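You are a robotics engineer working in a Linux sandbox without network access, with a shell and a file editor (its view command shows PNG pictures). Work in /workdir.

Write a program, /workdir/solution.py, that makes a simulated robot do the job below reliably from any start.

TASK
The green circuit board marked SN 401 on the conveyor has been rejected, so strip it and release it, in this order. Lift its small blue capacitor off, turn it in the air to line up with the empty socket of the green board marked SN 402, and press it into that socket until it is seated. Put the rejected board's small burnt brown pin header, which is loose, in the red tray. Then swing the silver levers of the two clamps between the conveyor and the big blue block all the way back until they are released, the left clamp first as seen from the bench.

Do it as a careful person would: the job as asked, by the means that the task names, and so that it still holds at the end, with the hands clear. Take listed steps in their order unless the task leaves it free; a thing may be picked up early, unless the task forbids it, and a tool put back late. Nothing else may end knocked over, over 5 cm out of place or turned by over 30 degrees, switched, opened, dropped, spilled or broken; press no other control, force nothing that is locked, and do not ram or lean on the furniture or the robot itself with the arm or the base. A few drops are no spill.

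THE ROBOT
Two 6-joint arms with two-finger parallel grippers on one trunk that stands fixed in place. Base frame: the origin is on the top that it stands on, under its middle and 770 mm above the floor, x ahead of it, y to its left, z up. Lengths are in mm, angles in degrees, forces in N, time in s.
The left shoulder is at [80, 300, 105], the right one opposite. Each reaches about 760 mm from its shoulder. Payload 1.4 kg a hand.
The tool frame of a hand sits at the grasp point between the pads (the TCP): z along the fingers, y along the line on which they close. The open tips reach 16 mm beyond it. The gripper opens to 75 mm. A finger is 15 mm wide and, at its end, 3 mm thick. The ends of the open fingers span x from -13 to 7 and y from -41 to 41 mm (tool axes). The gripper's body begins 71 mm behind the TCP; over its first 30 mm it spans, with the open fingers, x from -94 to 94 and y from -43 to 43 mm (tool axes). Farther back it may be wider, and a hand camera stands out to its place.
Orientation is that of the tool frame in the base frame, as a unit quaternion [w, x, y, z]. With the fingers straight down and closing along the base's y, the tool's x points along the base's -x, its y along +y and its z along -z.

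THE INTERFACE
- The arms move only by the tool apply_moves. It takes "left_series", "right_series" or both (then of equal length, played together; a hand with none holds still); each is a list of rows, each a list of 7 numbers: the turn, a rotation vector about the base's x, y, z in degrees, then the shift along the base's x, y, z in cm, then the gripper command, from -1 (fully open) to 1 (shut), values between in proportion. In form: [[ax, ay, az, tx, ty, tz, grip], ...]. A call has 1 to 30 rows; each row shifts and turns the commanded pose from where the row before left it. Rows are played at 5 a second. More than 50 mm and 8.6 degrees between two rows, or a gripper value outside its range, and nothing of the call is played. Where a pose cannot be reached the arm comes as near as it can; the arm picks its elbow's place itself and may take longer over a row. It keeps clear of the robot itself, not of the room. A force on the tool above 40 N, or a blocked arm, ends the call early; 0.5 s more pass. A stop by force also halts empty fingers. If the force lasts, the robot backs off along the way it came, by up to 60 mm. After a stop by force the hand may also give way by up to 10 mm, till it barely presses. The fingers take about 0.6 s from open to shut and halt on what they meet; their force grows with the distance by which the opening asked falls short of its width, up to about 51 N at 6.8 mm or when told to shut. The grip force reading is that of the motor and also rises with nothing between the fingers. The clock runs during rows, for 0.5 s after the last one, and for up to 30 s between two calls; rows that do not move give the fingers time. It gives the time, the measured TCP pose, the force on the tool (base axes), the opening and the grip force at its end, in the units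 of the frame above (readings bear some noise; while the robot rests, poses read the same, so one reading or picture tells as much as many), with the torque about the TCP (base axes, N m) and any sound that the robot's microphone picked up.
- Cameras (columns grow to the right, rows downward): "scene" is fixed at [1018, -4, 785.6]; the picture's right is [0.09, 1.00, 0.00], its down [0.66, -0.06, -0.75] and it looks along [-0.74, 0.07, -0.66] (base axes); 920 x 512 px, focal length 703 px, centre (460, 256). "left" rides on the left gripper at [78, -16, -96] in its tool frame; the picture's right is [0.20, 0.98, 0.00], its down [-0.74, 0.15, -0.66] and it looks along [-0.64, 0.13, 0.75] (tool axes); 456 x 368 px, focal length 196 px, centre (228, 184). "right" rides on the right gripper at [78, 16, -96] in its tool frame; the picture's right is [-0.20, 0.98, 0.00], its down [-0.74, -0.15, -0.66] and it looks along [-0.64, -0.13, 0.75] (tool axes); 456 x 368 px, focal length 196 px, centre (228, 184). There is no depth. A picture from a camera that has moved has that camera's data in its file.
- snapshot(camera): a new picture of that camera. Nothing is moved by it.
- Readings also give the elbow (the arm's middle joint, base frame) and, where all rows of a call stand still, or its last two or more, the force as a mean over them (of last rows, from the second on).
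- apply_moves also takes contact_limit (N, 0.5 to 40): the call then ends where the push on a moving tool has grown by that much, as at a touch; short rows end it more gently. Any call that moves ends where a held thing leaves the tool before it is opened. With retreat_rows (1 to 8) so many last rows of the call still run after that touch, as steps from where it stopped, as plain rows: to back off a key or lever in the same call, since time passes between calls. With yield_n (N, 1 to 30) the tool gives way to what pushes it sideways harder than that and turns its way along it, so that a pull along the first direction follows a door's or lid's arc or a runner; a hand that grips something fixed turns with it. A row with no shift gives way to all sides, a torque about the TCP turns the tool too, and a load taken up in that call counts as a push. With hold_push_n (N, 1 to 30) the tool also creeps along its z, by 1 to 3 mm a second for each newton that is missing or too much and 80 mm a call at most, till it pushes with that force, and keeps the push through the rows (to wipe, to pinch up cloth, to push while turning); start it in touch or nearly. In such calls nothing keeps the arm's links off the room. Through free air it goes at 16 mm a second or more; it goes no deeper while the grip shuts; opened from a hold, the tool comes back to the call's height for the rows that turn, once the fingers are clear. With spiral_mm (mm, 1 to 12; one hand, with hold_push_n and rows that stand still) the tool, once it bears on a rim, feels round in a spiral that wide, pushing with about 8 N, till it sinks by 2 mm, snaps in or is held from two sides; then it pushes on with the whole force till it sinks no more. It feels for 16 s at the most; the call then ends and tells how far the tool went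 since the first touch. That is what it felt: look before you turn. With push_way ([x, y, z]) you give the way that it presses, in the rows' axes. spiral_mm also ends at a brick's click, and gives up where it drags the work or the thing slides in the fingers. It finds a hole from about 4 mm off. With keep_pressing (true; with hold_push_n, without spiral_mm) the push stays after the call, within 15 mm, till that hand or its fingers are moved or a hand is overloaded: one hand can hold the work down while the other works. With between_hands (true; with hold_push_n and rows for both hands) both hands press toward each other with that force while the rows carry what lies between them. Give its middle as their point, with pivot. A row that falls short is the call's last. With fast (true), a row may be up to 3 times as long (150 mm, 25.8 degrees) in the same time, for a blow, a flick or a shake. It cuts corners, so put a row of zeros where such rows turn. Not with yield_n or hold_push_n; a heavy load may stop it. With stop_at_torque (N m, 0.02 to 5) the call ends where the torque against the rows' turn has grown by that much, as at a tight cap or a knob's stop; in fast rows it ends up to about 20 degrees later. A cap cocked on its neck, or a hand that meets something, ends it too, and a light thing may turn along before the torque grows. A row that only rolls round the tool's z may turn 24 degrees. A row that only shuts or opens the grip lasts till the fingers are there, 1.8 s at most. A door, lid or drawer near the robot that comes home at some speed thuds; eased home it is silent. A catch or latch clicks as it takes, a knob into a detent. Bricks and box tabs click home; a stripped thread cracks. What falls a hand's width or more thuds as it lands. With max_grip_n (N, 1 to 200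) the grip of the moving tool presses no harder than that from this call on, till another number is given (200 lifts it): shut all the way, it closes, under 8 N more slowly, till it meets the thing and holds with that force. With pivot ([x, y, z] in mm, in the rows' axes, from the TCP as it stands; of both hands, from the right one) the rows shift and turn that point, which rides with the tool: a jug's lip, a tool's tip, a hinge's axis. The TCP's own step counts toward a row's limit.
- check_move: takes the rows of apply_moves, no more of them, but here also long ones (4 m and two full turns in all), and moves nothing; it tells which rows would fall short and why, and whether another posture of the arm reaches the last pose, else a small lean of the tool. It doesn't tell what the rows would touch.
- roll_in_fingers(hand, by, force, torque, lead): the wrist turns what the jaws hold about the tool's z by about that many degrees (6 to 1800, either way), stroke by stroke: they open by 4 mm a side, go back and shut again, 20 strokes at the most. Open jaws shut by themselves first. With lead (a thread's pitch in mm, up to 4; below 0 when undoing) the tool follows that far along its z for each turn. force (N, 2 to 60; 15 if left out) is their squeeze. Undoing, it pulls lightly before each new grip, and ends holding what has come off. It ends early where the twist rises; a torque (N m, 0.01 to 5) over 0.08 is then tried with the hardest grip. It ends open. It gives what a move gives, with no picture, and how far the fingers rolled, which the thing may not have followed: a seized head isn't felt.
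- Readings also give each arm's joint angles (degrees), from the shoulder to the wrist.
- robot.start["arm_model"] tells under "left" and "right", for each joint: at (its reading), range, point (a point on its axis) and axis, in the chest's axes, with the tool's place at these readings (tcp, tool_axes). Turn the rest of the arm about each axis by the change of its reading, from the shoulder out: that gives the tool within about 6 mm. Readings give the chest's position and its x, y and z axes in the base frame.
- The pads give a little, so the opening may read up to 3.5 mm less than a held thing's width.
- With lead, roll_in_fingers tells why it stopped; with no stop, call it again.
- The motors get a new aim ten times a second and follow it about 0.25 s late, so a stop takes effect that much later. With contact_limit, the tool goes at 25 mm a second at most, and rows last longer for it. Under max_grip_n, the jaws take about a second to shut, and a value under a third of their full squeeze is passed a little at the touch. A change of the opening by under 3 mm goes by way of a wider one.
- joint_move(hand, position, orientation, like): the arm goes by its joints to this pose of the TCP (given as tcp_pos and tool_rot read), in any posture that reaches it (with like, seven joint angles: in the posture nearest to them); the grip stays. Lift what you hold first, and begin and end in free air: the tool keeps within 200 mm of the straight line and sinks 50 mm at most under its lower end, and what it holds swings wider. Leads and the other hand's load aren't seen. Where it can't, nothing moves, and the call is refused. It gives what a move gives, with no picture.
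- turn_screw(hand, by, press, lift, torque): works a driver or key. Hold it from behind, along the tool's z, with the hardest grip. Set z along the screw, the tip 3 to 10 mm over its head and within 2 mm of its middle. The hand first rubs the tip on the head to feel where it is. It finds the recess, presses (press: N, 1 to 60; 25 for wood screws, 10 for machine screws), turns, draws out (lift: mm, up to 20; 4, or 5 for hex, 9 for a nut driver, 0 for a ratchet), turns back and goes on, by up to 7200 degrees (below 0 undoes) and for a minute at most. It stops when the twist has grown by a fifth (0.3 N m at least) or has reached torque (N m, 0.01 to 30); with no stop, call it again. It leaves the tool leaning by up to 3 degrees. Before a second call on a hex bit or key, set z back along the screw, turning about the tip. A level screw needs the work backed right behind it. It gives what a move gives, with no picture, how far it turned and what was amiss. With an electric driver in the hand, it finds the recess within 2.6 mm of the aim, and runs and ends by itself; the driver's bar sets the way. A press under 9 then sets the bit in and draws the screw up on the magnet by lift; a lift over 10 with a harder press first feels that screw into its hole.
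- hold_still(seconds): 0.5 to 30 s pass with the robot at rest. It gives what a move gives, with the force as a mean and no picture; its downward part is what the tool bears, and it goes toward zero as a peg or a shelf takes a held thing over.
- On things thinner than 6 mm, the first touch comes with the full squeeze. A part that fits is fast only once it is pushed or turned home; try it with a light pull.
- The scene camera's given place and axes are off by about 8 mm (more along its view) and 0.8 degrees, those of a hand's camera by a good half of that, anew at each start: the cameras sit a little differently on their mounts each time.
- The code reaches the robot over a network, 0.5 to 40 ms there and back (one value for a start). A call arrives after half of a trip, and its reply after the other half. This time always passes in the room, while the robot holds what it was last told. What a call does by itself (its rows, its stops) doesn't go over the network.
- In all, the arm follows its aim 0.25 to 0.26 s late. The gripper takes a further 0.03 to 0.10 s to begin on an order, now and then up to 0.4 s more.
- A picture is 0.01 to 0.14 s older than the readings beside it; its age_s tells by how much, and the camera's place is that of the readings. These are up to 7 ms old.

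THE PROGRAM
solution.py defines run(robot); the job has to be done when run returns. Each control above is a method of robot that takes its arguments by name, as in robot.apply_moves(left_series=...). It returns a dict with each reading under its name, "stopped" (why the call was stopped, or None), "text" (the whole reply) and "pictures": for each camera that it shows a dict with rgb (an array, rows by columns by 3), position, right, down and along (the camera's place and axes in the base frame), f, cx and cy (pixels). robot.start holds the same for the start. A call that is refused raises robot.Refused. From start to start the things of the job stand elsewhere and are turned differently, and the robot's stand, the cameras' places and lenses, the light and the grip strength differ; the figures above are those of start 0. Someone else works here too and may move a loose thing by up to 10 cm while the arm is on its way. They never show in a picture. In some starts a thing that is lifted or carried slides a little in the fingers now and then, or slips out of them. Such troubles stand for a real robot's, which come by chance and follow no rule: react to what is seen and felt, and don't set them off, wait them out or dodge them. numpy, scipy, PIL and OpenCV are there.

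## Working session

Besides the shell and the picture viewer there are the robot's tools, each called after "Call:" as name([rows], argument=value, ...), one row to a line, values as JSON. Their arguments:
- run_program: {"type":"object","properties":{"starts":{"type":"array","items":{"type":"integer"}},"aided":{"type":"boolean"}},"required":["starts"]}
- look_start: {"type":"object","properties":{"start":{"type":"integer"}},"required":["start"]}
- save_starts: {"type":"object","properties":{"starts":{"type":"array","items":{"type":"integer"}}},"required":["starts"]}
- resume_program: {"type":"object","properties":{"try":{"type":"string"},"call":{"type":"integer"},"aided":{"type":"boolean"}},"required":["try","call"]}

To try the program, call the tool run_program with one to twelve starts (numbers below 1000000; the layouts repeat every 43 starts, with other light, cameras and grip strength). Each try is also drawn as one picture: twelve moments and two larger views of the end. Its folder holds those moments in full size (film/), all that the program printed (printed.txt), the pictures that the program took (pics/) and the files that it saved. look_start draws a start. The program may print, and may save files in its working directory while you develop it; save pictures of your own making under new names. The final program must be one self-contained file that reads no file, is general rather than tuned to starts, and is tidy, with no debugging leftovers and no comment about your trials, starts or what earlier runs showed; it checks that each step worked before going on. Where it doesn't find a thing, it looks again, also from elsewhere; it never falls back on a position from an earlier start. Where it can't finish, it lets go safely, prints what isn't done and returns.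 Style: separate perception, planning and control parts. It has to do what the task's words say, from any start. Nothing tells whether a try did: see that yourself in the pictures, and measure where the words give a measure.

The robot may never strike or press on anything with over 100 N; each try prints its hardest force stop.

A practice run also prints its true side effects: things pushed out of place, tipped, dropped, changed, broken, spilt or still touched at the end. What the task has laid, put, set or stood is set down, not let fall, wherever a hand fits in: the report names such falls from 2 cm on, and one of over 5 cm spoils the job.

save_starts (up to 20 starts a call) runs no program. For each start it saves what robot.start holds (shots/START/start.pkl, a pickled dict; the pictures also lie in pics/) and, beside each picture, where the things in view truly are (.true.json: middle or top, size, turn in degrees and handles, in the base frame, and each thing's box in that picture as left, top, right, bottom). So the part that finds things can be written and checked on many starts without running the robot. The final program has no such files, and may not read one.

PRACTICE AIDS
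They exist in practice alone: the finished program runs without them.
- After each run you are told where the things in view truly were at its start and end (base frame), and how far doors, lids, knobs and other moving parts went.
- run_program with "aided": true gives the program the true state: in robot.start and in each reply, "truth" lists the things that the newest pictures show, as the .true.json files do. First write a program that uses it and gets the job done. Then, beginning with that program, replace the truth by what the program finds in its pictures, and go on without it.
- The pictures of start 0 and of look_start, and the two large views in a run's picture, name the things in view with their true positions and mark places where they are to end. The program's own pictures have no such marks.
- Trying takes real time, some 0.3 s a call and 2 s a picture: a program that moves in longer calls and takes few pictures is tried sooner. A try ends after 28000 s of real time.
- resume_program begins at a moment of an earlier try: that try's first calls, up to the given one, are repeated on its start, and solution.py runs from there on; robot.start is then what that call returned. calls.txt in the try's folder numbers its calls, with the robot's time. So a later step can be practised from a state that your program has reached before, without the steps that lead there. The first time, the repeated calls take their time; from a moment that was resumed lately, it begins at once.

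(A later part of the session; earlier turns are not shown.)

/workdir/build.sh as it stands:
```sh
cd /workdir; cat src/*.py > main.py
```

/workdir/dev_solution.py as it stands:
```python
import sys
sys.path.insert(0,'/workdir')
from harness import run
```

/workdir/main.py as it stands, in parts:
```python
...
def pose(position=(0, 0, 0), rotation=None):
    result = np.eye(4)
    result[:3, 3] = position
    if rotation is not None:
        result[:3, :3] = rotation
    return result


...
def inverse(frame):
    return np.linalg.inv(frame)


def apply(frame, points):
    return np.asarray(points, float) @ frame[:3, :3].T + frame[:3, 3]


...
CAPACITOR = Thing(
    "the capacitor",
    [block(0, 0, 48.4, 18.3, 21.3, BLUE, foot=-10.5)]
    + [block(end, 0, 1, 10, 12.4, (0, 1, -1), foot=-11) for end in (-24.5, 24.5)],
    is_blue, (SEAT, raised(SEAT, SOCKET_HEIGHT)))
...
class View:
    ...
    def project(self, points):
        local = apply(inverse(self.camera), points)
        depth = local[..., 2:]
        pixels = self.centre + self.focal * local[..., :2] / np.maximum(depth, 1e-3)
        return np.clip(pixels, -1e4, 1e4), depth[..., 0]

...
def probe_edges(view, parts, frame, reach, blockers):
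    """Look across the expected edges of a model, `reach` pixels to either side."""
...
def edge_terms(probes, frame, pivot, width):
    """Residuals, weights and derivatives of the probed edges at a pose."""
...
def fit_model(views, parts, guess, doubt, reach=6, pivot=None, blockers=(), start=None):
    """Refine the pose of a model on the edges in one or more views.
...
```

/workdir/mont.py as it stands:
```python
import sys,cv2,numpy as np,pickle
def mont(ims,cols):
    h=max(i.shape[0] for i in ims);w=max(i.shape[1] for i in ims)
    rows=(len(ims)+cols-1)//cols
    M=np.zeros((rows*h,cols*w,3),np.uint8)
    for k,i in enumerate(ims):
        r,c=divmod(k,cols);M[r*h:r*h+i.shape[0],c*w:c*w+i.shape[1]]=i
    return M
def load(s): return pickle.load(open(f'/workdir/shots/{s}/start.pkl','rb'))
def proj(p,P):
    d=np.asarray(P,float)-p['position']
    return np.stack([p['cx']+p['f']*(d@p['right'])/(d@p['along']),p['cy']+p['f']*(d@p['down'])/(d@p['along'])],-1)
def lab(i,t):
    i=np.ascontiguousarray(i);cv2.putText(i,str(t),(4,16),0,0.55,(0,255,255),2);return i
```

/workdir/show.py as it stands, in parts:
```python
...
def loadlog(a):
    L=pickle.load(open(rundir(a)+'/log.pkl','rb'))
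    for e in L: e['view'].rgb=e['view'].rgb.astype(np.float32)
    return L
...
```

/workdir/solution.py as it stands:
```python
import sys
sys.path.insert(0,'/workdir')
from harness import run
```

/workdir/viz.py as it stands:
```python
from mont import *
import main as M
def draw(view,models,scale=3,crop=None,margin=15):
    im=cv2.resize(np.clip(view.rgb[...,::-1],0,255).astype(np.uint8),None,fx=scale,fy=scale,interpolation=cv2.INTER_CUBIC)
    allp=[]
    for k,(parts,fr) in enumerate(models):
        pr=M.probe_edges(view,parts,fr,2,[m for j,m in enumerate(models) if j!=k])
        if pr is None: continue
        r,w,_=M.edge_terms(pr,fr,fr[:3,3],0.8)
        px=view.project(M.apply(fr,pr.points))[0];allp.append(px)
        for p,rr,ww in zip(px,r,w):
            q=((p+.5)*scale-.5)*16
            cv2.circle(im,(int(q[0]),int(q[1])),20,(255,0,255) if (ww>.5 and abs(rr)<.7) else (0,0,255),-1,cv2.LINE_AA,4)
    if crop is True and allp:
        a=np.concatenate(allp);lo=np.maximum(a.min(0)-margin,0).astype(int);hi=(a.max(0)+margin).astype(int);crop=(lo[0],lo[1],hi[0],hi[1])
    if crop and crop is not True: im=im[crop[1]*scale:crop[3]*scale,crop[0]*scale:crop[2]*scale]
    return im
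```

```bash
cd /workdir; cat src/q_rig.py src/r_job.py; cat show.py
```

```text
class Rig:
    """Both arms and the cameras: gets about the cell, one arm at a time, and finds things in it."""

    def __init__(self, robot):
        self.robot = robot
        self.hands = {side: Hand(robot, side) for side in ("left", "right")}
        self.active = self.hands["left"]
        self.cell = Cell()
        self.visits = {REJECTED: 0, SPARE: 1}

    def other(self, hand):
        return self.hands["right" if hand.side == "left" else "left"]

    def space_for(self, side, opening, without=None, extra=()):
        """The space of an empty hand while the other arm rests."""
        hand = self.hands[side]
        other = self.other(hand)
        return Space(Body(hand.chain, side, opening), obstacles(self.cell, without) + list(extra),
                     other.body.balls(other.rest))

    def space_of(self, hand):
        """The space of a hand as things stand now."""
        other = self.other(hand)
        return Space(hand.body, obstacles(self.cell, hand.load and hand.load.thing), other.body.balls(other.posture))

    def go_to(self, hand, posture):
        if joint_distance(hand.aimed_posture, posture) > 0.1:
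            way = self.space_of(hand).route(hand.aimed_posture, posture)
            if way is None:
                raise Trouble(f"the {hand.side} arm has no free way")
            hand.follow(way, 150.0 if hand.load else 200.0)

    def travel(self, hand, tool):
        self.park(self.other(hand))
        self.active = hand
        self.go_to(hand, hand.chain.joints_for(tool))

    def park(self, hand):
        if joint_distance(hand.aimed_posture, hand.rest) > 8:
            self.go_to(hand, hand.rest)

    def overview(self, *things):
        """Look for things with the scene camera, the arms out of the way. Gives those found."""
        for hand in self.hands.values():
            self.park(hand)
        return self.cell.read_overview(self.scene_view(), things)

    def scene_view(self):
        return View(self.robot.snapshot(camera="scene")["pictures"]["scene"])

    def survey(self):
        """Clear the view and find the boards and the tray."""
        self.cell.read_overview(View(self.robot.start["pictures"]["scene"]), [REJECTED])
        found = self.overview(REJECTED, SPARE, TRAY, CAPACITOR)
        for thing in (REJECTED, SPARE, TRAY):
            if thing not in found:
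                self.locate(thing)

    def prepare(self, hand):
        """Once for each hand: find how its camera sits, and learn its errors from a board."""
        if hand.prepared:
            return
        hand.set_opening(FULL_OPENING)
        views = []
        for x, y, heading in ((200, 140, -60), (260, 200, -20), (170, 60, -80), (230, 330, 20)):
            tool = pose([x, y * hand.outward, 90], tool_axes(heading * hand.outward, -5))
            if self.space_of(hand).ease(tool[None, None], 40, False)[0] > 0.7:
                self.travel(hand, tool)
                views.append(hand.look())
                views[-1].camera, views[-1].usable[:] = hand.given_mount, 1
                fit = fit_fingers(views, hand.side)
                if fit.support > 0.75:
                    break
        if not views or fit.support < 0.5:
            raise Trouble(f"the {hand.side} camera does not make out its fingers")
        hand.mount, hand.prepared = inverse(fit.pose) @ hand.given_mount, True
        if SPARE in self.cell.places:
            for distance, lean in ((110, 0), (80, 40)):
                self.visit(hand, SPARE, self.cell.places[SPARE][:3, 3], distance, lean)

    def register(self, hand, view, board, near, radius):
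        """Find a board in a hand's view, and correct the arm and the view by it."""
        place = self.cell.find_board(view, board, near, hand.tool[:3, 3], radius)
        if place is None:
            return False
        if board is SPARE and apart(place, self.cell.places.get(board, place)) > 20:
            self.end_visit(board)
        shift = hand.learn(place, CONVEYOR_HEIGHT if board is REJECTED else BOARD_THICKNESS, self.visits[board])
        view.camera = shift @ view.camera
        self.cell.put(board, shift @ place)
        return True

    def end_visit(self, board):
        """Note that a board may have moved, so that its old sightings do not count as its place."""
        self.visits[board] = max(self.visits.values()) + 1

    def observe(self, hand, thing, near, radius=0):
        """Look for a thing from where a hand is. Gives the view if it shows the thing."""
        view = hand.look()
        if thing in (REJECTED, SPARE):
            return view if self.register(hand, view, thing, near, radius) else None
        board = REJECTED if near[2] > CONVEYOR_HEIGHT / 2 else SPARE
        if board in self.cell.places:
            middle = self.cell.places[board][:3, 3]
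            if np.linalg.norm(middle - near) < 200:
                self.register(hand, view, board, middle, 120 if self.cell.bearer(near) is board else 0)
        place = self.cell.find_loose(view, thing, near, max(radius, 40))
        if place is None:
            return None
        self.cell.put(thing, place)
        return view

    def visit(self, hand, thing, near, distance, lean=0, aside=0):
        """Look for a thing from a good viewpoint on a place, if the hand has one."""
        tool = plan_view_of(self.space_of(hand), near, distance, lean, aside)
        if tool is None:
            return None
        self.travel(hand, tool)
        return self.observe(hand, thing, near, 180)

    def places_to_search(self, thing):
        """Where to look for a thing, from how far, and from how far aside: the likeliest first."""
        places = self.cell.places
        if thing in places:
            yield places[thing][:3, 3], 160 if thing is TRAY else 110, 0
            yield places[thing][:3, 3], 170, -40
        if thing in (CAPACITOR, HEADER):
            yield places[REJECTED][:3, 3], 110, 20
        if self.overview(thing):
            yield places[thing][:3, 3], 130, 0
            yield places[thing][:3, 3], 130, 40
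        if thing is not REJECTED:
            for y, x in itertools.product((150, 0, -150, -300, 300, 450, -450), (300, 150)):
                yield np.array([x, y, 0.0]), 150, 0
        if thing not in (SPARE, TRAY):
            for y in (100, -50, 250, -200):
                yield np.array([540, y, CONVEYOR_HEIGHT]), 140, 0

    def locate(self, thing, hand=None):
        """Find a thing with the camera of the given hand, or of any. Gives the hand that saw it."""
        for near, distance, aside in self.places_to_search(thing):
            for seeker in [hand] if hand else [self.active, self.other(self.active)]:
                if plan_view_of(self.space_for(seeker.side, FULL_OPENING), near, distance, 0, aside) is not None:
                    self.prepare(seeker)
                    if self.visit(seeker, thing, near, distance, 0, aside):
                        return seeker
                    break
        raise Trouble(f"{thing.name} was not found")


class Job:
    """The steps of the task. Each looks, acts, and looks again until it sees that it is done."""

    RELEASED = 9.0

    def __init__(self, robot):
        self.rig = Rig(robot)
        self.cell, self.places = self.rig.cell, self.rig.cell.places

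    @staticmethod
    def persist(attempt, tries):
        """Repeat an attempt until it reports success."""
        for _ in range(tries):
            try:
                if attempt():
                    return
            except Trouble as trouble:
                print(f"Trying again: {trouble}.")
        raise Trouble("it did not work in several tries")

    # Moving a small part

    def move(self, thing, finished):
        """Take a part to its target, through stopovers if need be, until `finished` says so."""

        def attempt():
            hand = self.rig.active
            if not hand.load:
                hand = self.rig.locate(thing)
                if finished(hand):
                    return True
                hand = self.fetch(thing, hand)
            self.deliver(hand)
            return False

        self.persist(attempt, 10)

    def fetch(self, thing, seeker):
        """Pick a part up with the hand that suits best, and give that hand."""
        for sides in (self.rig.hands, None):
            picks = (plan_picks(self.rig.space_for, sides or [seeker.side], thing, self.cell)
                     or plan_picks(self.rig.space_for, sides or [seeker.side], thing, self.cell, direct=False))
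            if not picks:
                raise Trouble(f"no hand can take {thing.name} where it lies")
            _, side, grasp = picks[0]
            if side == seeker.side:
                break
            seeker = self.rig.locate(thing, self.rig.hands[side])
        self.pick(seeker, thing, grasp)
        return seeker

    def pick(self, hand, thing, grasp):
        planned = self.places[thing]
        hand.set_opening(opening_for(grasp.width))
        self.rig.travel(hand, approach(planned @ grasp.tool)[0])
        try:
            seen = self.rig.observe(hand, thing, planned[:3, 3])
            if not seen or apart(planned, self.places[thing]) > 20:
                raise Trouble(f"{thing.name} is not where it was")
            planned = self.places[thing]
            hand.glide(approach(planned @ grasp.tool)[1])
            self.rig.observe(hand, thing, planned[:3, 3])
            if apart(planned, self.places[thing]) > 15:
                raise Trouble(f"{thing.name} is not where it was")
            hand.settle(self.places[thing] @ grasp.tool, 1.5, 2)
            held = inverse(grasp.tool)
            held[[0, 2], 3] = (inverse(hand.tool) @ self.places[thing])[[0, 2], 3]
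            hand.set_opening(0)
            if not hand.grips(grasp.width):
                hand.set_opening(opening_for(grasp.width))
                raise Trouble(f"the fingers did not get hold of {thing.name}")
            hand.load = Load(thing, held, grasp.width)
            del self.places[thing]
        finally:
            self.back_out(hand)

    def back_out(self, hand):
        hand.glide(*approach(hand.goal)[1::-1])

    def watch_load(self, hand, view):
        """See how the capacitor lies in the fingers, for it may have slid."""
        fit = fit_held(view.within(hand.tool), hand.load.thing, hand.load.held, hand.opening)
        if fit.support > 0.5:
            hand.load = hand.load._replace(held=fit.pose)

    def placing(self, hand):
        """The best pose at its target for what a hand holds, or None if it reaches none."""
        thing = hand.load.thing
        targets, costs = targets_for(thing, self.cell)
        best, _ = plan_placing(self.rig.space_for(hand.side, opening_for(hand.load.width)), hand.load.held,
                               targets, costs)
        return None if best is None else targets[best]

    def deliver(self, hand):
        """Carry a part to its target, turning it on the way, or to a stopover for a new grasp."""
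        thing = hand.load.thing
        home = SPARE if thing is CAPACITOR else TRAY
        target = self.placing(hand)
        if target is not None:
            lookout = raised(approach(target @ inverse(hand.load.held))[0], 40)
            if self.rig.space_of(hand).ease(lookout[None, None], 25, False)[0] > FEASIBLE:
                self.rig.travel(hand, lookout)
            self.rig.end_visit(SPARE)
            view = self.rig.observe(hand, home, self.places[home][:3, 3], 150)
            if not view:
                self.rig.locate(home, hand)
            elif thing is CAPACITOR:
                self.watch_load(hand, view)
            target = self.placing(hand)
        if target is None:
            self.stop_over(hand)
        elif thing is CAPACITOR:
            self.insert(hand, inverse(self.places[SPARE]) @ target)
        else:
            self.set_down(hand, target, TRAY)

    def stop_over(self, hand):
        stop = plan_stopover(self.rig.space_for, hand.side, *hand.load, self.cell)
        if stop is None:
            raise Trouble(f"there is no place to take {hand.load.thing.name} anew")
        self.set_down(hand, stop)

    def set_down(self, hand, place, container=None):
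        series = approach(place @ inverse(hand.load.held))
        self.rig.travel(hand, series[0])
        if container:
            planned = self.places[container]
            self.rig.observe(hand, container, planned[:3, 3], 150)
            if apart(planned, self.places[container]) > 20:
                raise Trouble(f"{container.name} is not where it was")
        try:
            hand.glide(*series[1:], speed=40)
            self.let_go(hand)
        finally:
            self.back_out(hand)

    def let_go(self, hand):
        (thing, held, width), hand.load = hand.load, None
        place = hand.tool @ held
        self.places[thing] = flat_pose(place[:3, 3], yaw_of(place))
        hand.set_opening(opening_for(width))

    # The capacitor

    def insert(self, hand, seat):
        """Line the capacitor up over the socket by sight and lower it in."""

        def tool_at(height, shift=0.0):
            return self.places[SPARE] @ seat @ pose([shift, 0, height]) @ inverse(hand.load.held)

        def line_up():
            before = tool_at(0)
            view = self.rig.observe(hand, SPARE, self.places[SPARE][:3, 3])
            if not view:
                raise Trouble(f"{SPARE.name} is not where it was")
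            self.watch_load(hand, view)
            if apart(before, tool_at(0)) > 8 and self.placing(hand) is None:
                raise Trouble(f"{CAPACITOR.name} has slid in the fingers")

        self.rig.travel(hand, tool_at(24))
        try:
            line_up()
            for shift in (0.0, 0.0, 1.2, -1.2):
                hand.glide(tool_at(SOCKET_HEIGHT + 3.5), speed=30)
                line_up()
                hand.settle(tool_at(SOCKET_HEIGHT + 2.5, shift), 0.6)
                hand.nudge([0, 0, (tool_at(-3) - hand.tool)[2, 3]], speed=12)
                self.rig.end_visit(SPARE)
                if (hand.tool - tool_at(0))[2, 3] < SOCKET_HEIGHT - 2.5:
                    break
                hand.nudge([0, 0, 13])
            else:
                hand.glide(tool_at(SOCKET_HEIGHT), speed=12)
            hand.nudge(0.7 * (hand.tool - hand.goal)[:3, 3])
            self.let_go(hand)
        finally:
            self.back_out(hand)

    def measure_seat(self, hand):
        """How far the capacitor is from its seat, seen from two sides: a pose in the socket's frame."""
        views = []
        for aside in (-45, 45, 0):
            view = self.rig.visit(hand, SPARE, self.places[SPARE][:3, 3], 60, 35, aside)
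            if view:
                views.append(view.within(self.places[SPARE]))
            if len(views) == 2:
                guess = inverse(self.places[SPARE]) @ self.places[CAPACITOR]
                fit = max((fit_model(views, CAPACITOR.parts, start, [3, 3, 4, 4, 5, 3], 6, blockers=[(BOARD, np.eye(4))])
                           for start in (guess, SEAT)), key=lambda fit: fit.support)
                if fit.support > 0.55:
                    self.places[CAPACITOR] = self.places[SPARE] @ fit.pose
                    return fit.pose @ inverse(SEAT)
        raise Trouble(f"{CAPACITOR.name} cannot be made out in its socket")

    def press(self, hand):
        """Press on the middle of the capacitor's top with the shut fingers."""

        def bearing_pose():
            tool = plan_press(self.rig.space_for(hand.side, 0, CAPACITOR), apply(self.places[SPARE], [0, 0, 22]))
            if tool is None:
                raise Trouble(f"the {hand.side} hand cannot press on {CAPACITOR.name}")
            return tool

        hand.set_opening(0)
        self.rig.travel(hand, raised(bearing_pose(), 35))
        if not self.rig.observe(hand, SPARE, self.places[SPARE][:3, 3]):
            raise Trouble(f"{SPARE.name} is not where it was")
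        try:
            hand.settle(raised(bearing_pose(), 9), 1.5, 2)
            free = hand.force[2]
            hand.nudge([0, 0, -10], speed=15)
            for _ in range(6):
                if hand.force[2] - free > 18:
                    break
                hand.nudge([0, 0, -1.5])
        finally:
            self.rig.end_visit(SPARE)
            self.back_out(hand)

    def capacitor_seated(self, hand):
        """If the capacitor is in the socket, press it home; tells whether it is seated then."""
        offset = inverse(self.places[SPARE]) @ self.places[CAPACITOR]
        if np.linalg.norm(offset[:2, 3]) > 12 or abs(wrap(yaw_of(offset), 180)) > 8:
            return False
        self.press(hand)
        offset = self.measure_seat(hand)
        rise = apply(offset, CAPACITOR.corners + SEAT[:3, 3])[:, 2].max() - apply(SEAT, CAPACITOR.corners)[:, 2].max()
        if 1.5 < rise < 4.5:
            raise Trouble(f"{CAPACITOR.name} still stands {rise:.1f} mm too high")
        return rise <= 1.5

    def move_capacitor(self):
        self.rig.survey()
        self.move(CAPACITOR, self.capacitor_seated)

    # The header

    def header_in_tray(self, hand):
        if self.places[HEADER][2, 3] > CONVEYOR_HEIGHT / 2:
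            return False
        self.rig.locate(TRAY, hand)
        return self.cell.bearer(self.places[HEADER][:3, 3]) is TRAY

    def move_header(self):
        self.rig.overview(TRAY)
        self.move(HEADER, self.header_in_tray)

    # The clamps

    def read_lever(self, hand, clamp):
        """Look at a lever from where a hand is, and note how it stands. Tells whether it was seen."""
        view = hand.look()
        self.rig.register(hand, view, REJECTED, None, 0)
        return self.cell.read_lever(view, clamp)

    def swing_lever(self, hand, clamp, swing):
        """Take hold of a lever, the hand standing before it, and swing it back to its stop."""

        def grips():
            return swing_grips(swing, self.cell, clamp, np.linspace(self.cell.swings[clamp], -OVERSWING, 12))

        try:
            hand.glide(lever_approach(grips()[0])[1])
            self.read_lever(hand, clamp)
            hand.settle(grips()[0], 2, 2)
            hand.set_opening(0)
            if not hand.grips(7):
                raise Trouble(f"the fingers did not get hold of the {clamp} lever")
            hand.glide(*grips()[1:], speed=50)
            self.cell.swings[clamp] = 0.0
            self.rig.end_visit(REJECTED)
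        finally:
            hand.set_opening(LEVER_OPENING)
            hand.glide(*lever_approach(hand.goal)[1::-1])

    def release(self, clamp):
        def attempt():
            swing = plan_swing(self.rig.space_for, self.rig.hands, self.cell, clamp)
            if swing is None:
                raise Trouble(f"no hand can swing the {clamp} lever")
            hand = self.rig.locate(REJECTED, self.rig.hands[swing.side])
            hand.set_opening(LEVER_OPENING)
            planned = self.cell.swings[clamp]
            before = lever_approach(swing_grips(swing, self.cell, clamp, [planned])[0])[0]
            for height in (0, 25, 50):
                self.rig.travel(hand, raised(before, height))
                if self.read_lever(hand, clamp):
                    break
            else:
                raise Trouble(f"the {clamp} lever was not found")
            if self.cell.swings[clamp] < self.RELEASED:
                return True
            if abs(self.cell.swings[clamp] - planned) > 15:
                raise Trouble(f"the {clamp} lever stands otherwise than thought")
            self.swing_lever(hand, clamp, swing)
            return self.read_lever(hand, clamp) and self.cell.swings[clamp] < self.RELEASED

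        self.persist(attempt, 5)

    # The end

    def withdraw(self):
        """Set down what is still held, and take both arms out of the way."""
        for hand in (self.rig.active, self.rig.other(self.rig.active)):
            try:
                if hand.load:
                    self.stop_over(hand)
                self.rig.park(hand)
            except Trouble as trouble:
                print(f"The {hand.side} arm stays where it is: {trouble}.")


def run(robot):
    job = Job(robot)
    steps = [("seat the capacitor in SN 402", job.move_capacitor),
             ("put the header in the red tray", job.move_header),
             ("release the left clamp", lambda: job.release("left")),
             ("release the right clamp", lambda: job.release("right"))]
    for number, (name, step) in enumerate(steps):
        try:
            step()
        except Trouble as trouble:
            print(f"Could not {name}: {trouble}.")
            print("Not done: " + "; ".join(name for name, _ in steps[number:]) + ".")
            break
    else:
        print("All steps are done.")
    job.withdraw()
"""show.py RUN idx,idx [thing] : logged views with model overlays"""
from viz import *
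import glob
def rundir(a):
    return sorted(glob.glob('runs/*'))[-1] if a=='-' else sorted(glob.glob('runs/*%s'%a))[-1]
def loadlog(a):
    L=pickle.load(open(rundir(a)+'/log.pkl','rb'))
    for e in L: e['view'].rgb=e['view'].rgb.astype(np.float32)
    return L
TH={t.name.split()[-1]:t for t in (M.REJECTED,M.SPARE,M.TRAY,M.CAPACITOR,M.HEADER)}
if __name__=='__main__':
    L=loadlog(sys.argv[1]);ims=[];th=sys.argv[3] if len(sys.argv)>3 else None
    for i in map(int,sys.argv[2].split(',')):
        e=L[i];v=e['view'];P=e.get('places',{})
        if th in P:
            c=v.project(P[th][:3,3])[0].astype(int);r=30 if th=='header' else 60;k=180//r
            im=draw(v,[(TH[th].parts,P[th])],k,(max(c[0]-r,0),max(c[1]-r,0),c[0]+r,c[1]+r))[::-1,::-1]
        elif e['side']=='scene': im=cv2.resize(v.rgb[...,::-1].astype(np.uint8),None,fx=.5,fy=.5,interpolation=cv2.INTER_AREA)
        else: im=v.rgb[::-1,::-1,::-1].astype(np.uint8)
        ims.append(lab(im,i))
    cv2.imwrite('v/m.png',mont(ims,min(len(ims),4)))
```

```bash
cd /workdir; sh build.sh; cp main.py solution.py
```

```text
(no output)
```

Call:
run_program(starts=[1])

```text
start 1: the program ran to its end; ended at 135 s after 95 calls; force stops 0; side effects: none; picture: runs/020_start1/film.png
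truly, at the start (base frame, mm): blue capacitor middle [574.0, 24.0, 174.0], turned -48.0 degrees; board SN 402 socket top [282.0, 171.0, 2.0], turned -5.0 degrees; burnt pin header middle [545.0, 24.0, 162.0], turned -90.0 degrees; reject tray middle [248.0, -269.0, 16.0], turned -136.0 degrees; left swing clamp middle [644.0, 87.0, 199.0], turned to 58.0 degrees (shut 0.0, open 58.0); right swing clamp middle [644.0, -41.0, 198.0], turned to 58.0 degrees (shut 0.0, open 58.0); circuit board middle [282.0, 171.0, 4.0], turned -5.0 degrees; board carrier middle [574.0, -476.0, 156.0], turned -90.0 degrees; small pin header middle [675.0, -408.0, 165.0], turned -115.0 degrees; left clamp piston middle [618.0, 92.0, 169.0], slid to 1.6 (shut 0.0, open 4.0); small pin header middle [678.0, -432.0, 165.0], turned -68.0 degrees; board carrier middle [574.0, 559.0, 156.0], turned -90.0 degrees; circuit board middle [574.0, 24.0, 159.0], turned -90.0 degrees; board carrier middle [574.0, 24.0, 156.0], turned -90.0 degrees; small pin header middle [681.0, -456.0, 165.0], turned -71.0 degrees; small pin header middle [704.0, -412.0, 165.0], turned -77.0 degrees
truly, at the end (base frame, mm): blue capacitor middle [293.0, 72.0, 11.0], turned -4.0 degrees; board SN 402 socket top [282.0, 171.0, 2.0], turned -5.0 degrees; burnt pin header middle [545.0, 24.0, 162.0], turned -90.0 degrees; reject tray middle [248.0, -269.0, 16.0], turned -136.0 degrees; left swing clamp middle [644.0, 87.0, 199.0], turned to 58.0 degrees (shut 0.0, open 58.0); right swing clamp middle [644.0, -41.0, 198.0], turned to 58.0 degrees (shut 0.0, open 58.0); tester lid middle [200.0, 660.0, 94.0], turned to -0.0 degrees (shut 0.0, open 100.0); stop button middle [245.0, -680.0, 60.0], slid to -0.0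 (shut 0.0, open 3.0); lamp switch middle [330.0, -545.0, 65.0], turned to 0.0 degrees (shut 0.0, open 90.0); forward button middle [245.0, -740.0, 60.0], slid to -0.0 (shut 0.0, open 3.0); measure button middle [7.0, -690.0, 41.0], slid to -0.0 (shut 0.0, open 3.0); emergency stop switch middle [265.0, -840.0, 79.0], slid to 0.0 (shut 0.0, open 8.0); board carrier middle [574.0, -476.0, 156.0], turned -90.0 degrees
truly, parts that move: left swing clamp turns from 0 (shut) to 58 (open) degrees: 58 at the start, 58 to 58 on the way, 58 at the end; right swing clamp turns from 0 (shut) to 58 (open) degrees: 58 at the start, 58 to 58 on the way, 58 at the end; left clamp piston slides from 0 (shut) to 4 (open) mm: 1.6 at the start, 1.6 to 1.6 on the way, 1.6 at the end; tester lid turns from 0 (shut) to 100 (open) degrees: -0 at the start, -0 to -0 on the way, -0 at the end; lamp switch turns from 0 (shut) to 90 (open) degrees: 0 at the start, 0 to 0 on the way, 0 at the end; right socket contact slides from 0 (shut) to 2 (open) mm: -0 at the start, -0 to -0 on the way, -0 at the end; main switch turns from 0 (shut) to 90 (open) degrees: 90 at the start, 90 to 90 on the way, 90 at the end; reverse button slides from 0 (shut) to 3 (open) mm: -0 at the start, -0 to -0 on the way, -0 at the end
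Trying again: the board SN 402 is not where it was.
Trying again: the board SN 402 is not where it was.
Trying again: the board SN 402 is not where it was.
Trying again: the board SN 402 is not where it was.
Trying again: the board SN 402 is not where it was.
Trying again: the board SN 402 is not where it was.
Trying again: the board SN 402 is not where it was.
Trying again: the board SN 402 is not where it was.
Trying again: the board SN 402 is not where it was.
Trying again: the board SN 402 is not where it was.
Could not seat the capacitor in SN 402: it did not work in several tries.
Not done: seat the capacitor in SN 402; put the header in the red tray; release the left clamp; release the right clamp.
```

```bash
cd /workdir; cp dev_solution.py solution.py
```

```text
(no output)
```

Call:
run_program(starts=[1], aided=true)

```text
start 1: the program ran to its end; ended at 69 s after 41 calls; force stops 0; side effects: cap is still touched; picture: runs/021_start1/film.png
truly, at the start (base frame, mm): blue capacitor middle [574.0, 24.0, 174.0], turned -48.0 degrees; board SN 402 socket top [282.0, 171.0, 2.0], turned -5.0 degrees; burnt pin header middle [545.0, 24.0, 162.0], turned -90.0 degrees; reject tray middle [248.0, -269.0, 16.0], turned -136.0 degrees; left swing clamp middle [644.0, 87.0, 199.0], turned to 58.0 degrees (shut 0.0, open 58.0); right swing clamp middle [644.0, -41.0, 198.0], turned to 58.0 degrees (shut 0.0, open 58.0); circuit board middle [282.0, 171.0, 4.0], turned -5.0 degrees; board carrier middle [574.0, -476.0, 156.0], turned -90.0 degrees; small pin header middle [675.0, -408.0, 165.0], turned -115.0 degrees; left clamp piston middle [618.0, 92.0, 169.0], slid to 1.6 (shut 0.0, open 4.0); small pin header middle [678.0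, -432.0, 165.0], turned -68.0 degrees; board carrier middle [574.0, 559.0, 156.0], turned -90.0 degrees; circuit board middle [574.0, 24.0, 159.0], turned -90.0 degrees; board carrier middle [574.0, 24.0, 156.0], turned -90.0 degrees; small pin header middle [681.0, -456.0, 165.0], turned -71.0 degrees; small pin header middle [704.0, -412.0, 165.0], turned -77.0 degrees
truly, at the end (base frame, mm): blue capacitor middle [252.0, 174.0, 63.0], turned -7.0 degrees; board SN 402 socket top [282.0, 171.0, 2.0], turned -5.0 degrees; burnt pin header middle [545.0, 24.0, 162.0], turned -90.0 degrees; reject tray middle [248.0, -269.0, 16.0], turned -136.0 degrees; left swing clamp middle [644.0, 87.0, 199.0], turned to 58.0 degrees (shut 0.0, open 58.0); right swing clamp middle [644.0, -41.0, 198.0], turned to 58.0 degrees (shut 0.0, open 58.0); circuit board middle [282.0, 171.0, 4.0], turned -5.0 degrees; stop button middle [245.0, -680.0, 60.0], slid to -0.0 (shut 0.0, open 3.0); lamp switch middle [330.0, -545.0, 65.0], turned to 0.0 degrees (shut 0.0, open 90.0); forward button middle [245.0, -740.0, 60.0], slid to -0.0 (shut 0.0, open 3.0); measure button middle [7.0, -690.0, 41.0], slid to -0.0 (shut 0.0, open 3.0); emergency stop switch middle [265.0, -840.0, 79.0], slid to 0.0 (shut 0.0, open 8.0); board carrier middle [574.0, 24.0, 156.0], turned -90.0 degrees; circuit board middle [574.0, 24.0, 159.0], turned -90.0 degrees; board carrier middle [574.0, -476.0, 156.0], turned -90.0 degrees
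truly, parts that move: left swing clamp turns from 0 (shut) to 58 (open) degrees: 58 at the start, 58 to 58 on the way, 58 at the end; right swing clamp turns from 0 (shut) to 58 (open) degrees: 58 at the start, 58 to 58 on the way, 58 at the end; left clamp piston slides from 0 (shut) to 4 (open) mm: 1.6 at the start, 1.6 to 1.6 on the way, 1.6 at the end; tester lid turns from 0 (shut) to 100 (open) degrees: -0 at the start, -0 to -0 on the way, -0 at the end; lamp switch turns from 0 (shut) to 90 (open) degrees: 0 at the start, 0 to 0 on the way, 0 at the end; right socket contact slides from 0 (shut) to 2 (open) mm: -0 at the start, -0 to -0 on the way, -0 at the end; main switch turns from 0 (shut) to 90 (open) degrees: 90 at the start, 90 to 90 on the way, 90 at the end; right clamp piston slides from 0 (shut) to 4 (open) mm: 1.6 at the start, 1.6 to 1.6 on the way, 1.6 at the end
Trying again: the board SN 402 is not where it was.
Trying again: the board SN 402 is not where it was.
Trying again: the board SN 402 is not where it was.
Trying again: there is no place to take the capacitor anew.
Trying again: there is no place to take the capacitor anew.
Trying again: there is no place to take the capacitor anew.
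Trying again: there is no place to take the capacitor anew.
Trying again: there is no place to take the capacitor anew.
Trying again: there is no place to take the capacitor anew.
Trying again: there is no place to take the capacitor anew.
Could not seat the capacitor in SN 402: it did not work in several tries.
Not done: seat the capacitor in SN 402; put the header in the red tray; release the left clamp; release the right clamp.
The left arm stays where it is: there is no place to take the capacitor anew.
sim 69s cpu 19s views 16
```

```bash
cd /workdir; export OMP_NUM_THREADS=1; cut -c1-200 runs/021_start1/events.txt; python show.py - 2,3,4,5,6,7,8,9,10,11,12,13
```

```text
  8.5  overview 401[577.7  16.8 157. ]/-89.3 402[283.2 159.1   1.6]/-4.0 tray[ 252.5 -282.9    0. ]/44.0 capacitor[576.6  15.4 168. ]/131.9
  8.5  locate capacitor
  8.5   prepare l
 22.5    mount fit 0.97 n84 [-3.3  1.2  0.9]/-0.0
 24.9      reg 402 0.93 n412 [-0.   0.1  0.1 -0.4  0.3  0.  -0.3]
 24.9    observe 402 v2 [285.4 170.    1.6]/-6.6
 29.2      reg 402 0.89 n411 [-0.   0.   0.2 -0.3  0.4 -0.5 -0.2]
 29.2    observe 402 v3 [284.3 169.8   1.6]/-5.8
 32.3     reg 401 0.72 n274 [ 0.   0.   0.2 -0.   0.4 -1.3 -0.1]
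 32.3   observe capacitor v4 [576.9  23.2 173.8]/131.7
 32.3  pick l capacitor w18 t50
 35.7     reg 401 0.76 n336 [ 0.   0.   0.2  0.1  0.7 -1.   0.3]
 35.7   observe capacitor v5 [574.8  21.  173.8]/131.3
 38.0     reg 401 0.74 n373 [ 0.   0.   0.2  0.2  1.3 -0.5  0.6]
 38.0   observe capacitor v6 [572.1  18.1 174.4]/130.1
 40.1   settled [-0.4  0.3 -2.7]
 41.0   shut 18.2
 43.2  deliver l
 47.1     reg 402 0.92 n355 [ 0.  -0.1  0.3 -0.1  0.6 -1.  -0.3]
 47.1   observe 402 v7 [281.8 169.3   1.7]/-5.2
 47.1   held fit 0.88 n60 [ 5.3  0.1 11.8]/0.1 [162.6   0.3 -76.7]
 47.1   insert l [-0. -0. 11.]/180.0
 49.1      reg 402 0.68 n323 [ 0.  -0.1  0.5 -0.1  0.3 -1.4 -0. ]
 49.1    observe 402 v8 [283.4 170.3   1.4]/-4.6
 49.1    held fit 0.88 n61 [ 4.9  0.2 11.7]/-0.0 [163.    0.  -76.2]
 51.0      reg 402 False [ 0.  -0.1  0.5 -0.1  0.3 -1.4 -0. ]
 51.0    observe 402 v9 NOT SEEN
 53.3    TROUBLE the board SN 402 is not where it was
 53.3  deliver l
 54.9     reg 402 0.92 n359 [ 0.  -0.1  0.4 -0.1  0.5 -1.1 -0.2]
 54.9   observe 402 v10 [282.2 170.    1.7]/-5.1
 54.9   held fit 0.86 n62 [ 5.4  0.3 11.6]/-0.5 [162.6  -0.3 -76.4]
 54.9   insert l [-0.  0. 11.]/180.0
 56.8      reg 402 0.71 n338 [ 0.  -0.1  0.4 -0.2  0.4 -1.3  0.1]
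 56.8    observe 402 v11 [283.2 169.9   1.2]/-4.7
 56.8    held fit 0.83 n62 [ 5.1  0.7 11.9]/-1.8 [162.4  -1.7 -76.9]
 58.8      reg 402 False [ 0.  -0.1  0.4 -0.2  0.4 -1.3  0.1]
 58.8    observe 402 v12 NOT SEEN
 61.1    TROUBLE the board SN 402 is not where it was
 61.1  deliver l
 62.7     reg 402 0.91 n355 [ 0.  -0.1  0.4 -0.1  0.5 -1.1 -0.2]
 62.7   observe 402 v13 [282.2 169.9   1.9]/-5.0
 62.7   held fit 0.87 n67 [ 5.9  1.  12.2]/-3.3 [161.1  -3.  -78.5]
 62.7   insert l [ 0. -0. 11.]/180.0
 64.7      reg 402 0.73 n341 [ 0.  -0.1  0.6 -0.3  0.4 -1.2  0.2]
 64.7    observe 402 v14 [283.3 170.1   1.4]/-4.7
 64.7    held fit 0.88 n68 [ 6.5  1.2 12.1]/-4.4 [160.   -3.9 -80.3]
 66.7      reg 402 False [ 0.  -0.1  0.6 -0.3  0.4 -1.2  0.2]
 66.7    observe 402 v15 NOT SEEN
 69.0    TROUBLE the board SN 402 is not where it was
 69.0  deliver l
 69.0   stop_over l
 69.0    TROUBLE there is no place to take the capacitor anew
 69.0  deliver l
 69.0   stop_over l
 69.0    TROUBLE there is no place to take the capacitor anew
 69.0  deliver l
 69.0   stop_over l
 69.0    TROUBLE there is no place to take the capacitor anew
 69.0  deliver l
 69.0   stop_over l
 69.0    TROUBLE there is no place to take the capacitor anew
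 69.0  deliver l
 69.0   stop_over l
 69.0    TROUBLE there is no place to take the capacitor anew
 69.0  deliver l
 69.0   stop_over l
 69.0    TROUBLE there is no place to take the capacitor anew
 69.0  deliver l
 69.0   stop_over l
 69.0    TROUBLE there is no place to take the capacitor anew
 69.0  withdraw
 69.0   stop_over l
 69.0    TROUBLE there is no place to take the capacitor anew
```

View /workdir/v/m.png

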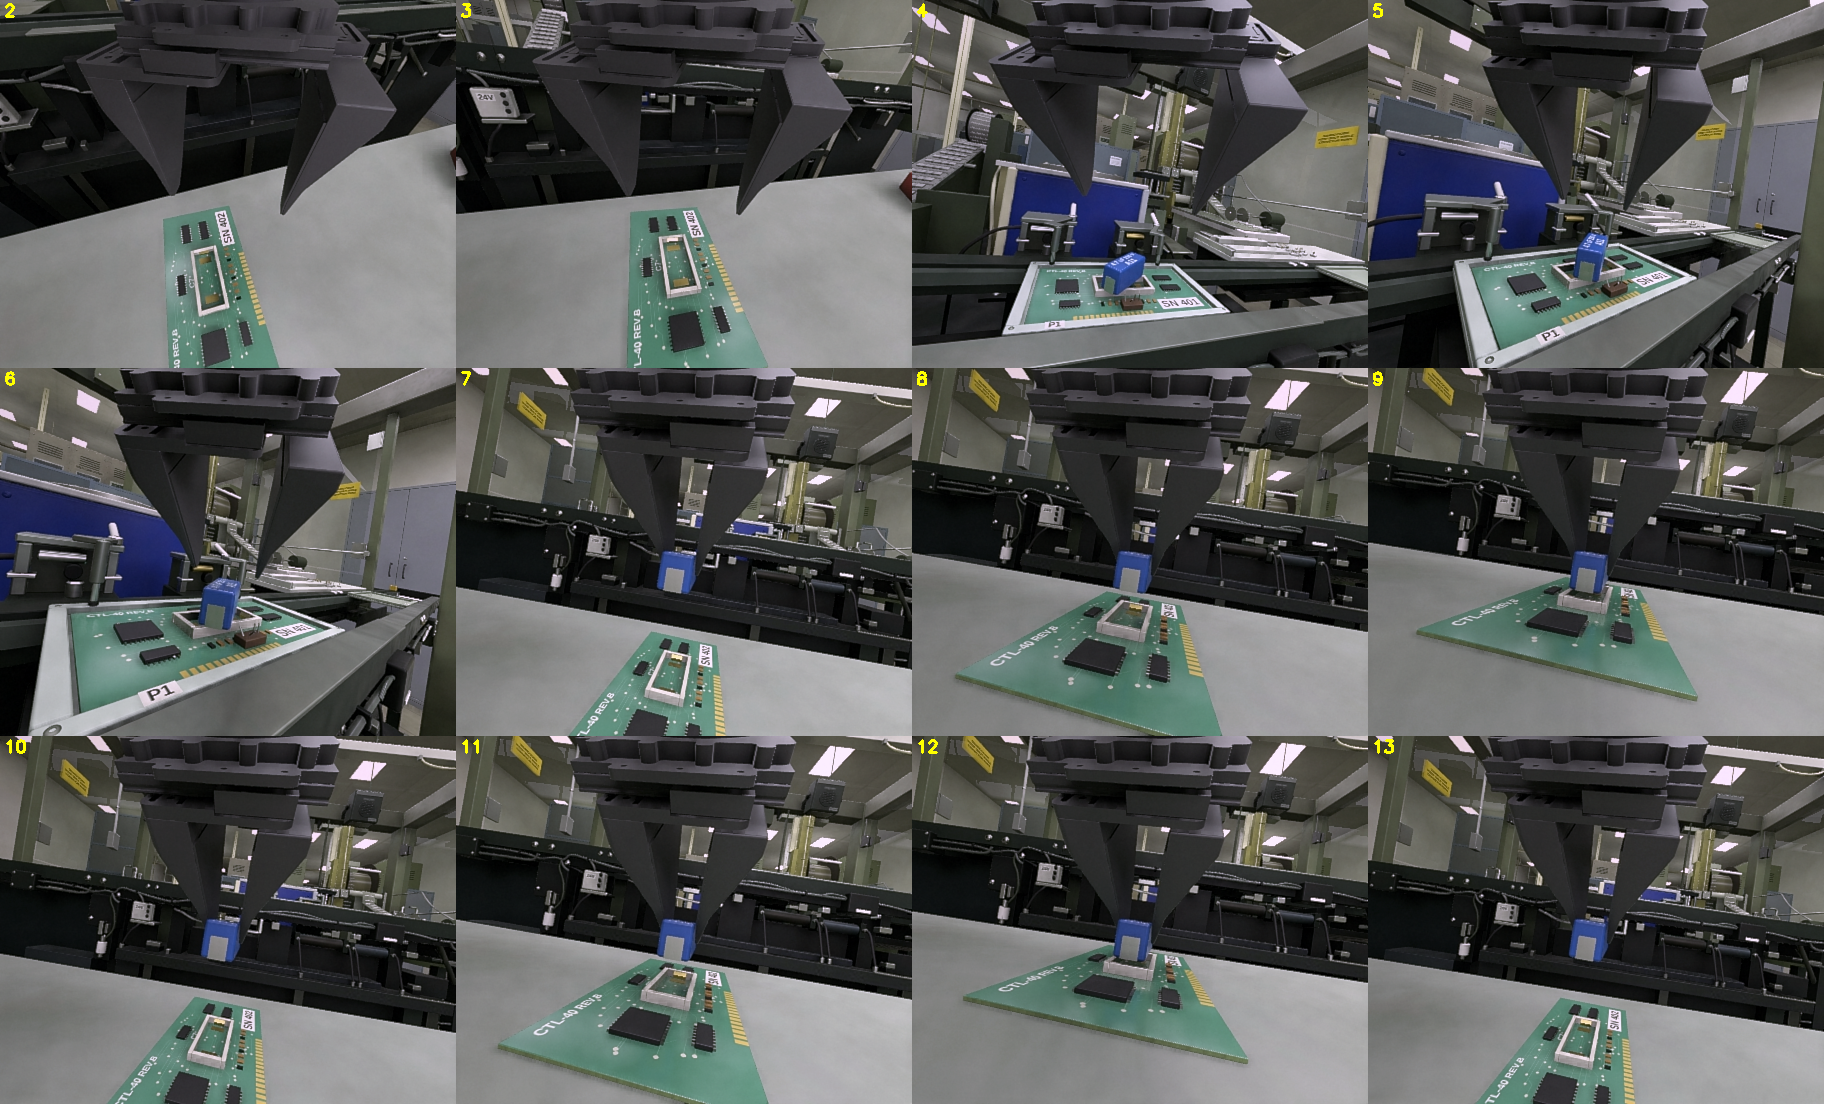

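```bash
cd /workdir; export OMP_NUM_THREADS=1; cat viz.py; cat > t20.py <<'E'
from show import *
L=loadlog('021_start1');ims=[]
for i in (8,9):
    e=L[i];v=e['view'];P=e['places']
    tool=v.camera@M.inverse(e['mount'])
    for bl in ([],[(M.CAPACITOR.parts,tool@e['load'][1])]):
        f=M.fit_model([v],M.BOARD,P['402'],[4,4,3,1.5,1.5,1.5],6,tool[:3,3],bl)
        print(i,f.support,f.count,f.spread.round(2))
    p=M.probe_edges(v,M.BOARD,f.pose,2,bl);r,w,_=M.edge_terms(p,f.pose,f.pose[:3,3],0.8)
    met=(w>.5)&(abs(r)<.7)
    print([(k,int(met[p.part==k].sum()),int((p.part==k).sum())) for k in range(10)])
    k=4;im=cv2.resize(v.rgb[...,::-1].clip(0,255).astype(np.uint8),None,fx=k,fy=k,interpolation=cv2.INTER_CUBIC)
    px=v.project(M.apply(f.pose,p.points))[0]
    for q,m,ww in zip(px,met,w): cv2.circle(im,tuple(np.rint((q+.5)*k-.5).astype(int).tolist()),2,(0,255,0) if m else (0,0,255) if ww>.5 else (255,0,255),-1)
    ims.append(im[::-1,::-1][170*k:360*k,30*k:330*k].copy())
cv2.imwrite('v/m.png',np.vstack(ims))
E
python t20.py
```

```text
from mont import *
import main as M
def draw(view,models,scale=3,crop=None,margin=15):
    im=cv2.resize(np.clip(view.rgb[...,::-1],0,255).astype(np.uint8),None,fx=scale,fy=scale,interpolation=cv2.INTER_CUBIC)
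    allp=[]
    for k,(parts,fr) in enumerate(models):
        pr=M.probe_edges(view,parts,fr,2,[m for j,m in enumerate(models) if j!=k])
        if pr is None: continue
        r,w,_=M.edge_terms(pr,fr,fr[:3,3],0.8)
        px=view.project(M.apply(fr,pr.points))[0];allp.append(px)
        for p,rr,ww in zip(px,r,w):
            q=((p+.5)*scale-.5)*16
            cv2.circle(im,(int(q[0]),int(q[1])),20,(255,0,255) if (ww>.5 and abs(rr)<.7) else (0,0,255),-1,cv2.LINE_AA,4)
    if crop is True and allp:
        a=np.concatenate(allp);lo=np.maximum(a.min(0)-margin,0).astype(int);hi=(a.max(0)+margin).astype(int);crop=(lo[0],lo[1],hi[0],hi[1])
    if crop and crop is not True: im=im[crop[1]*scale:crop[3]*scale,crop[0]*scale:crop[2]*scale]
    return im
8 0.6877637130801688 326 [0.11 0.11 0.07 0.1  0.07 0.08]
8 0.6877637130801688 326 [0.11 0.11 0.07 0.1  0.07 0.08]
[(0, 139, 199), (1, 55, 61), (2, 9, 23), (3, 17, 60), (4, 15, 31), (5, 15, 17), (6, 7, 7), (7, 5, 6), (8, 20, 20), (9, 43, 49)]
9 0.6189376443418014 268 [0.15 0.1  0.06 0.09 0.08 0.1 ]
9 0.6759493670886076 267 [0.15 0.1  0.06 0.09 0.08 0.1 ]
[(0, 136, 182), (1, 38, 41), (2, 7, 20), (3, 19, 55), (4, 6, 25), (5, 13, 16), (6, 0, 0), (7, 0, 1), (8, 16, 17), (9, 33, 38)]
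```

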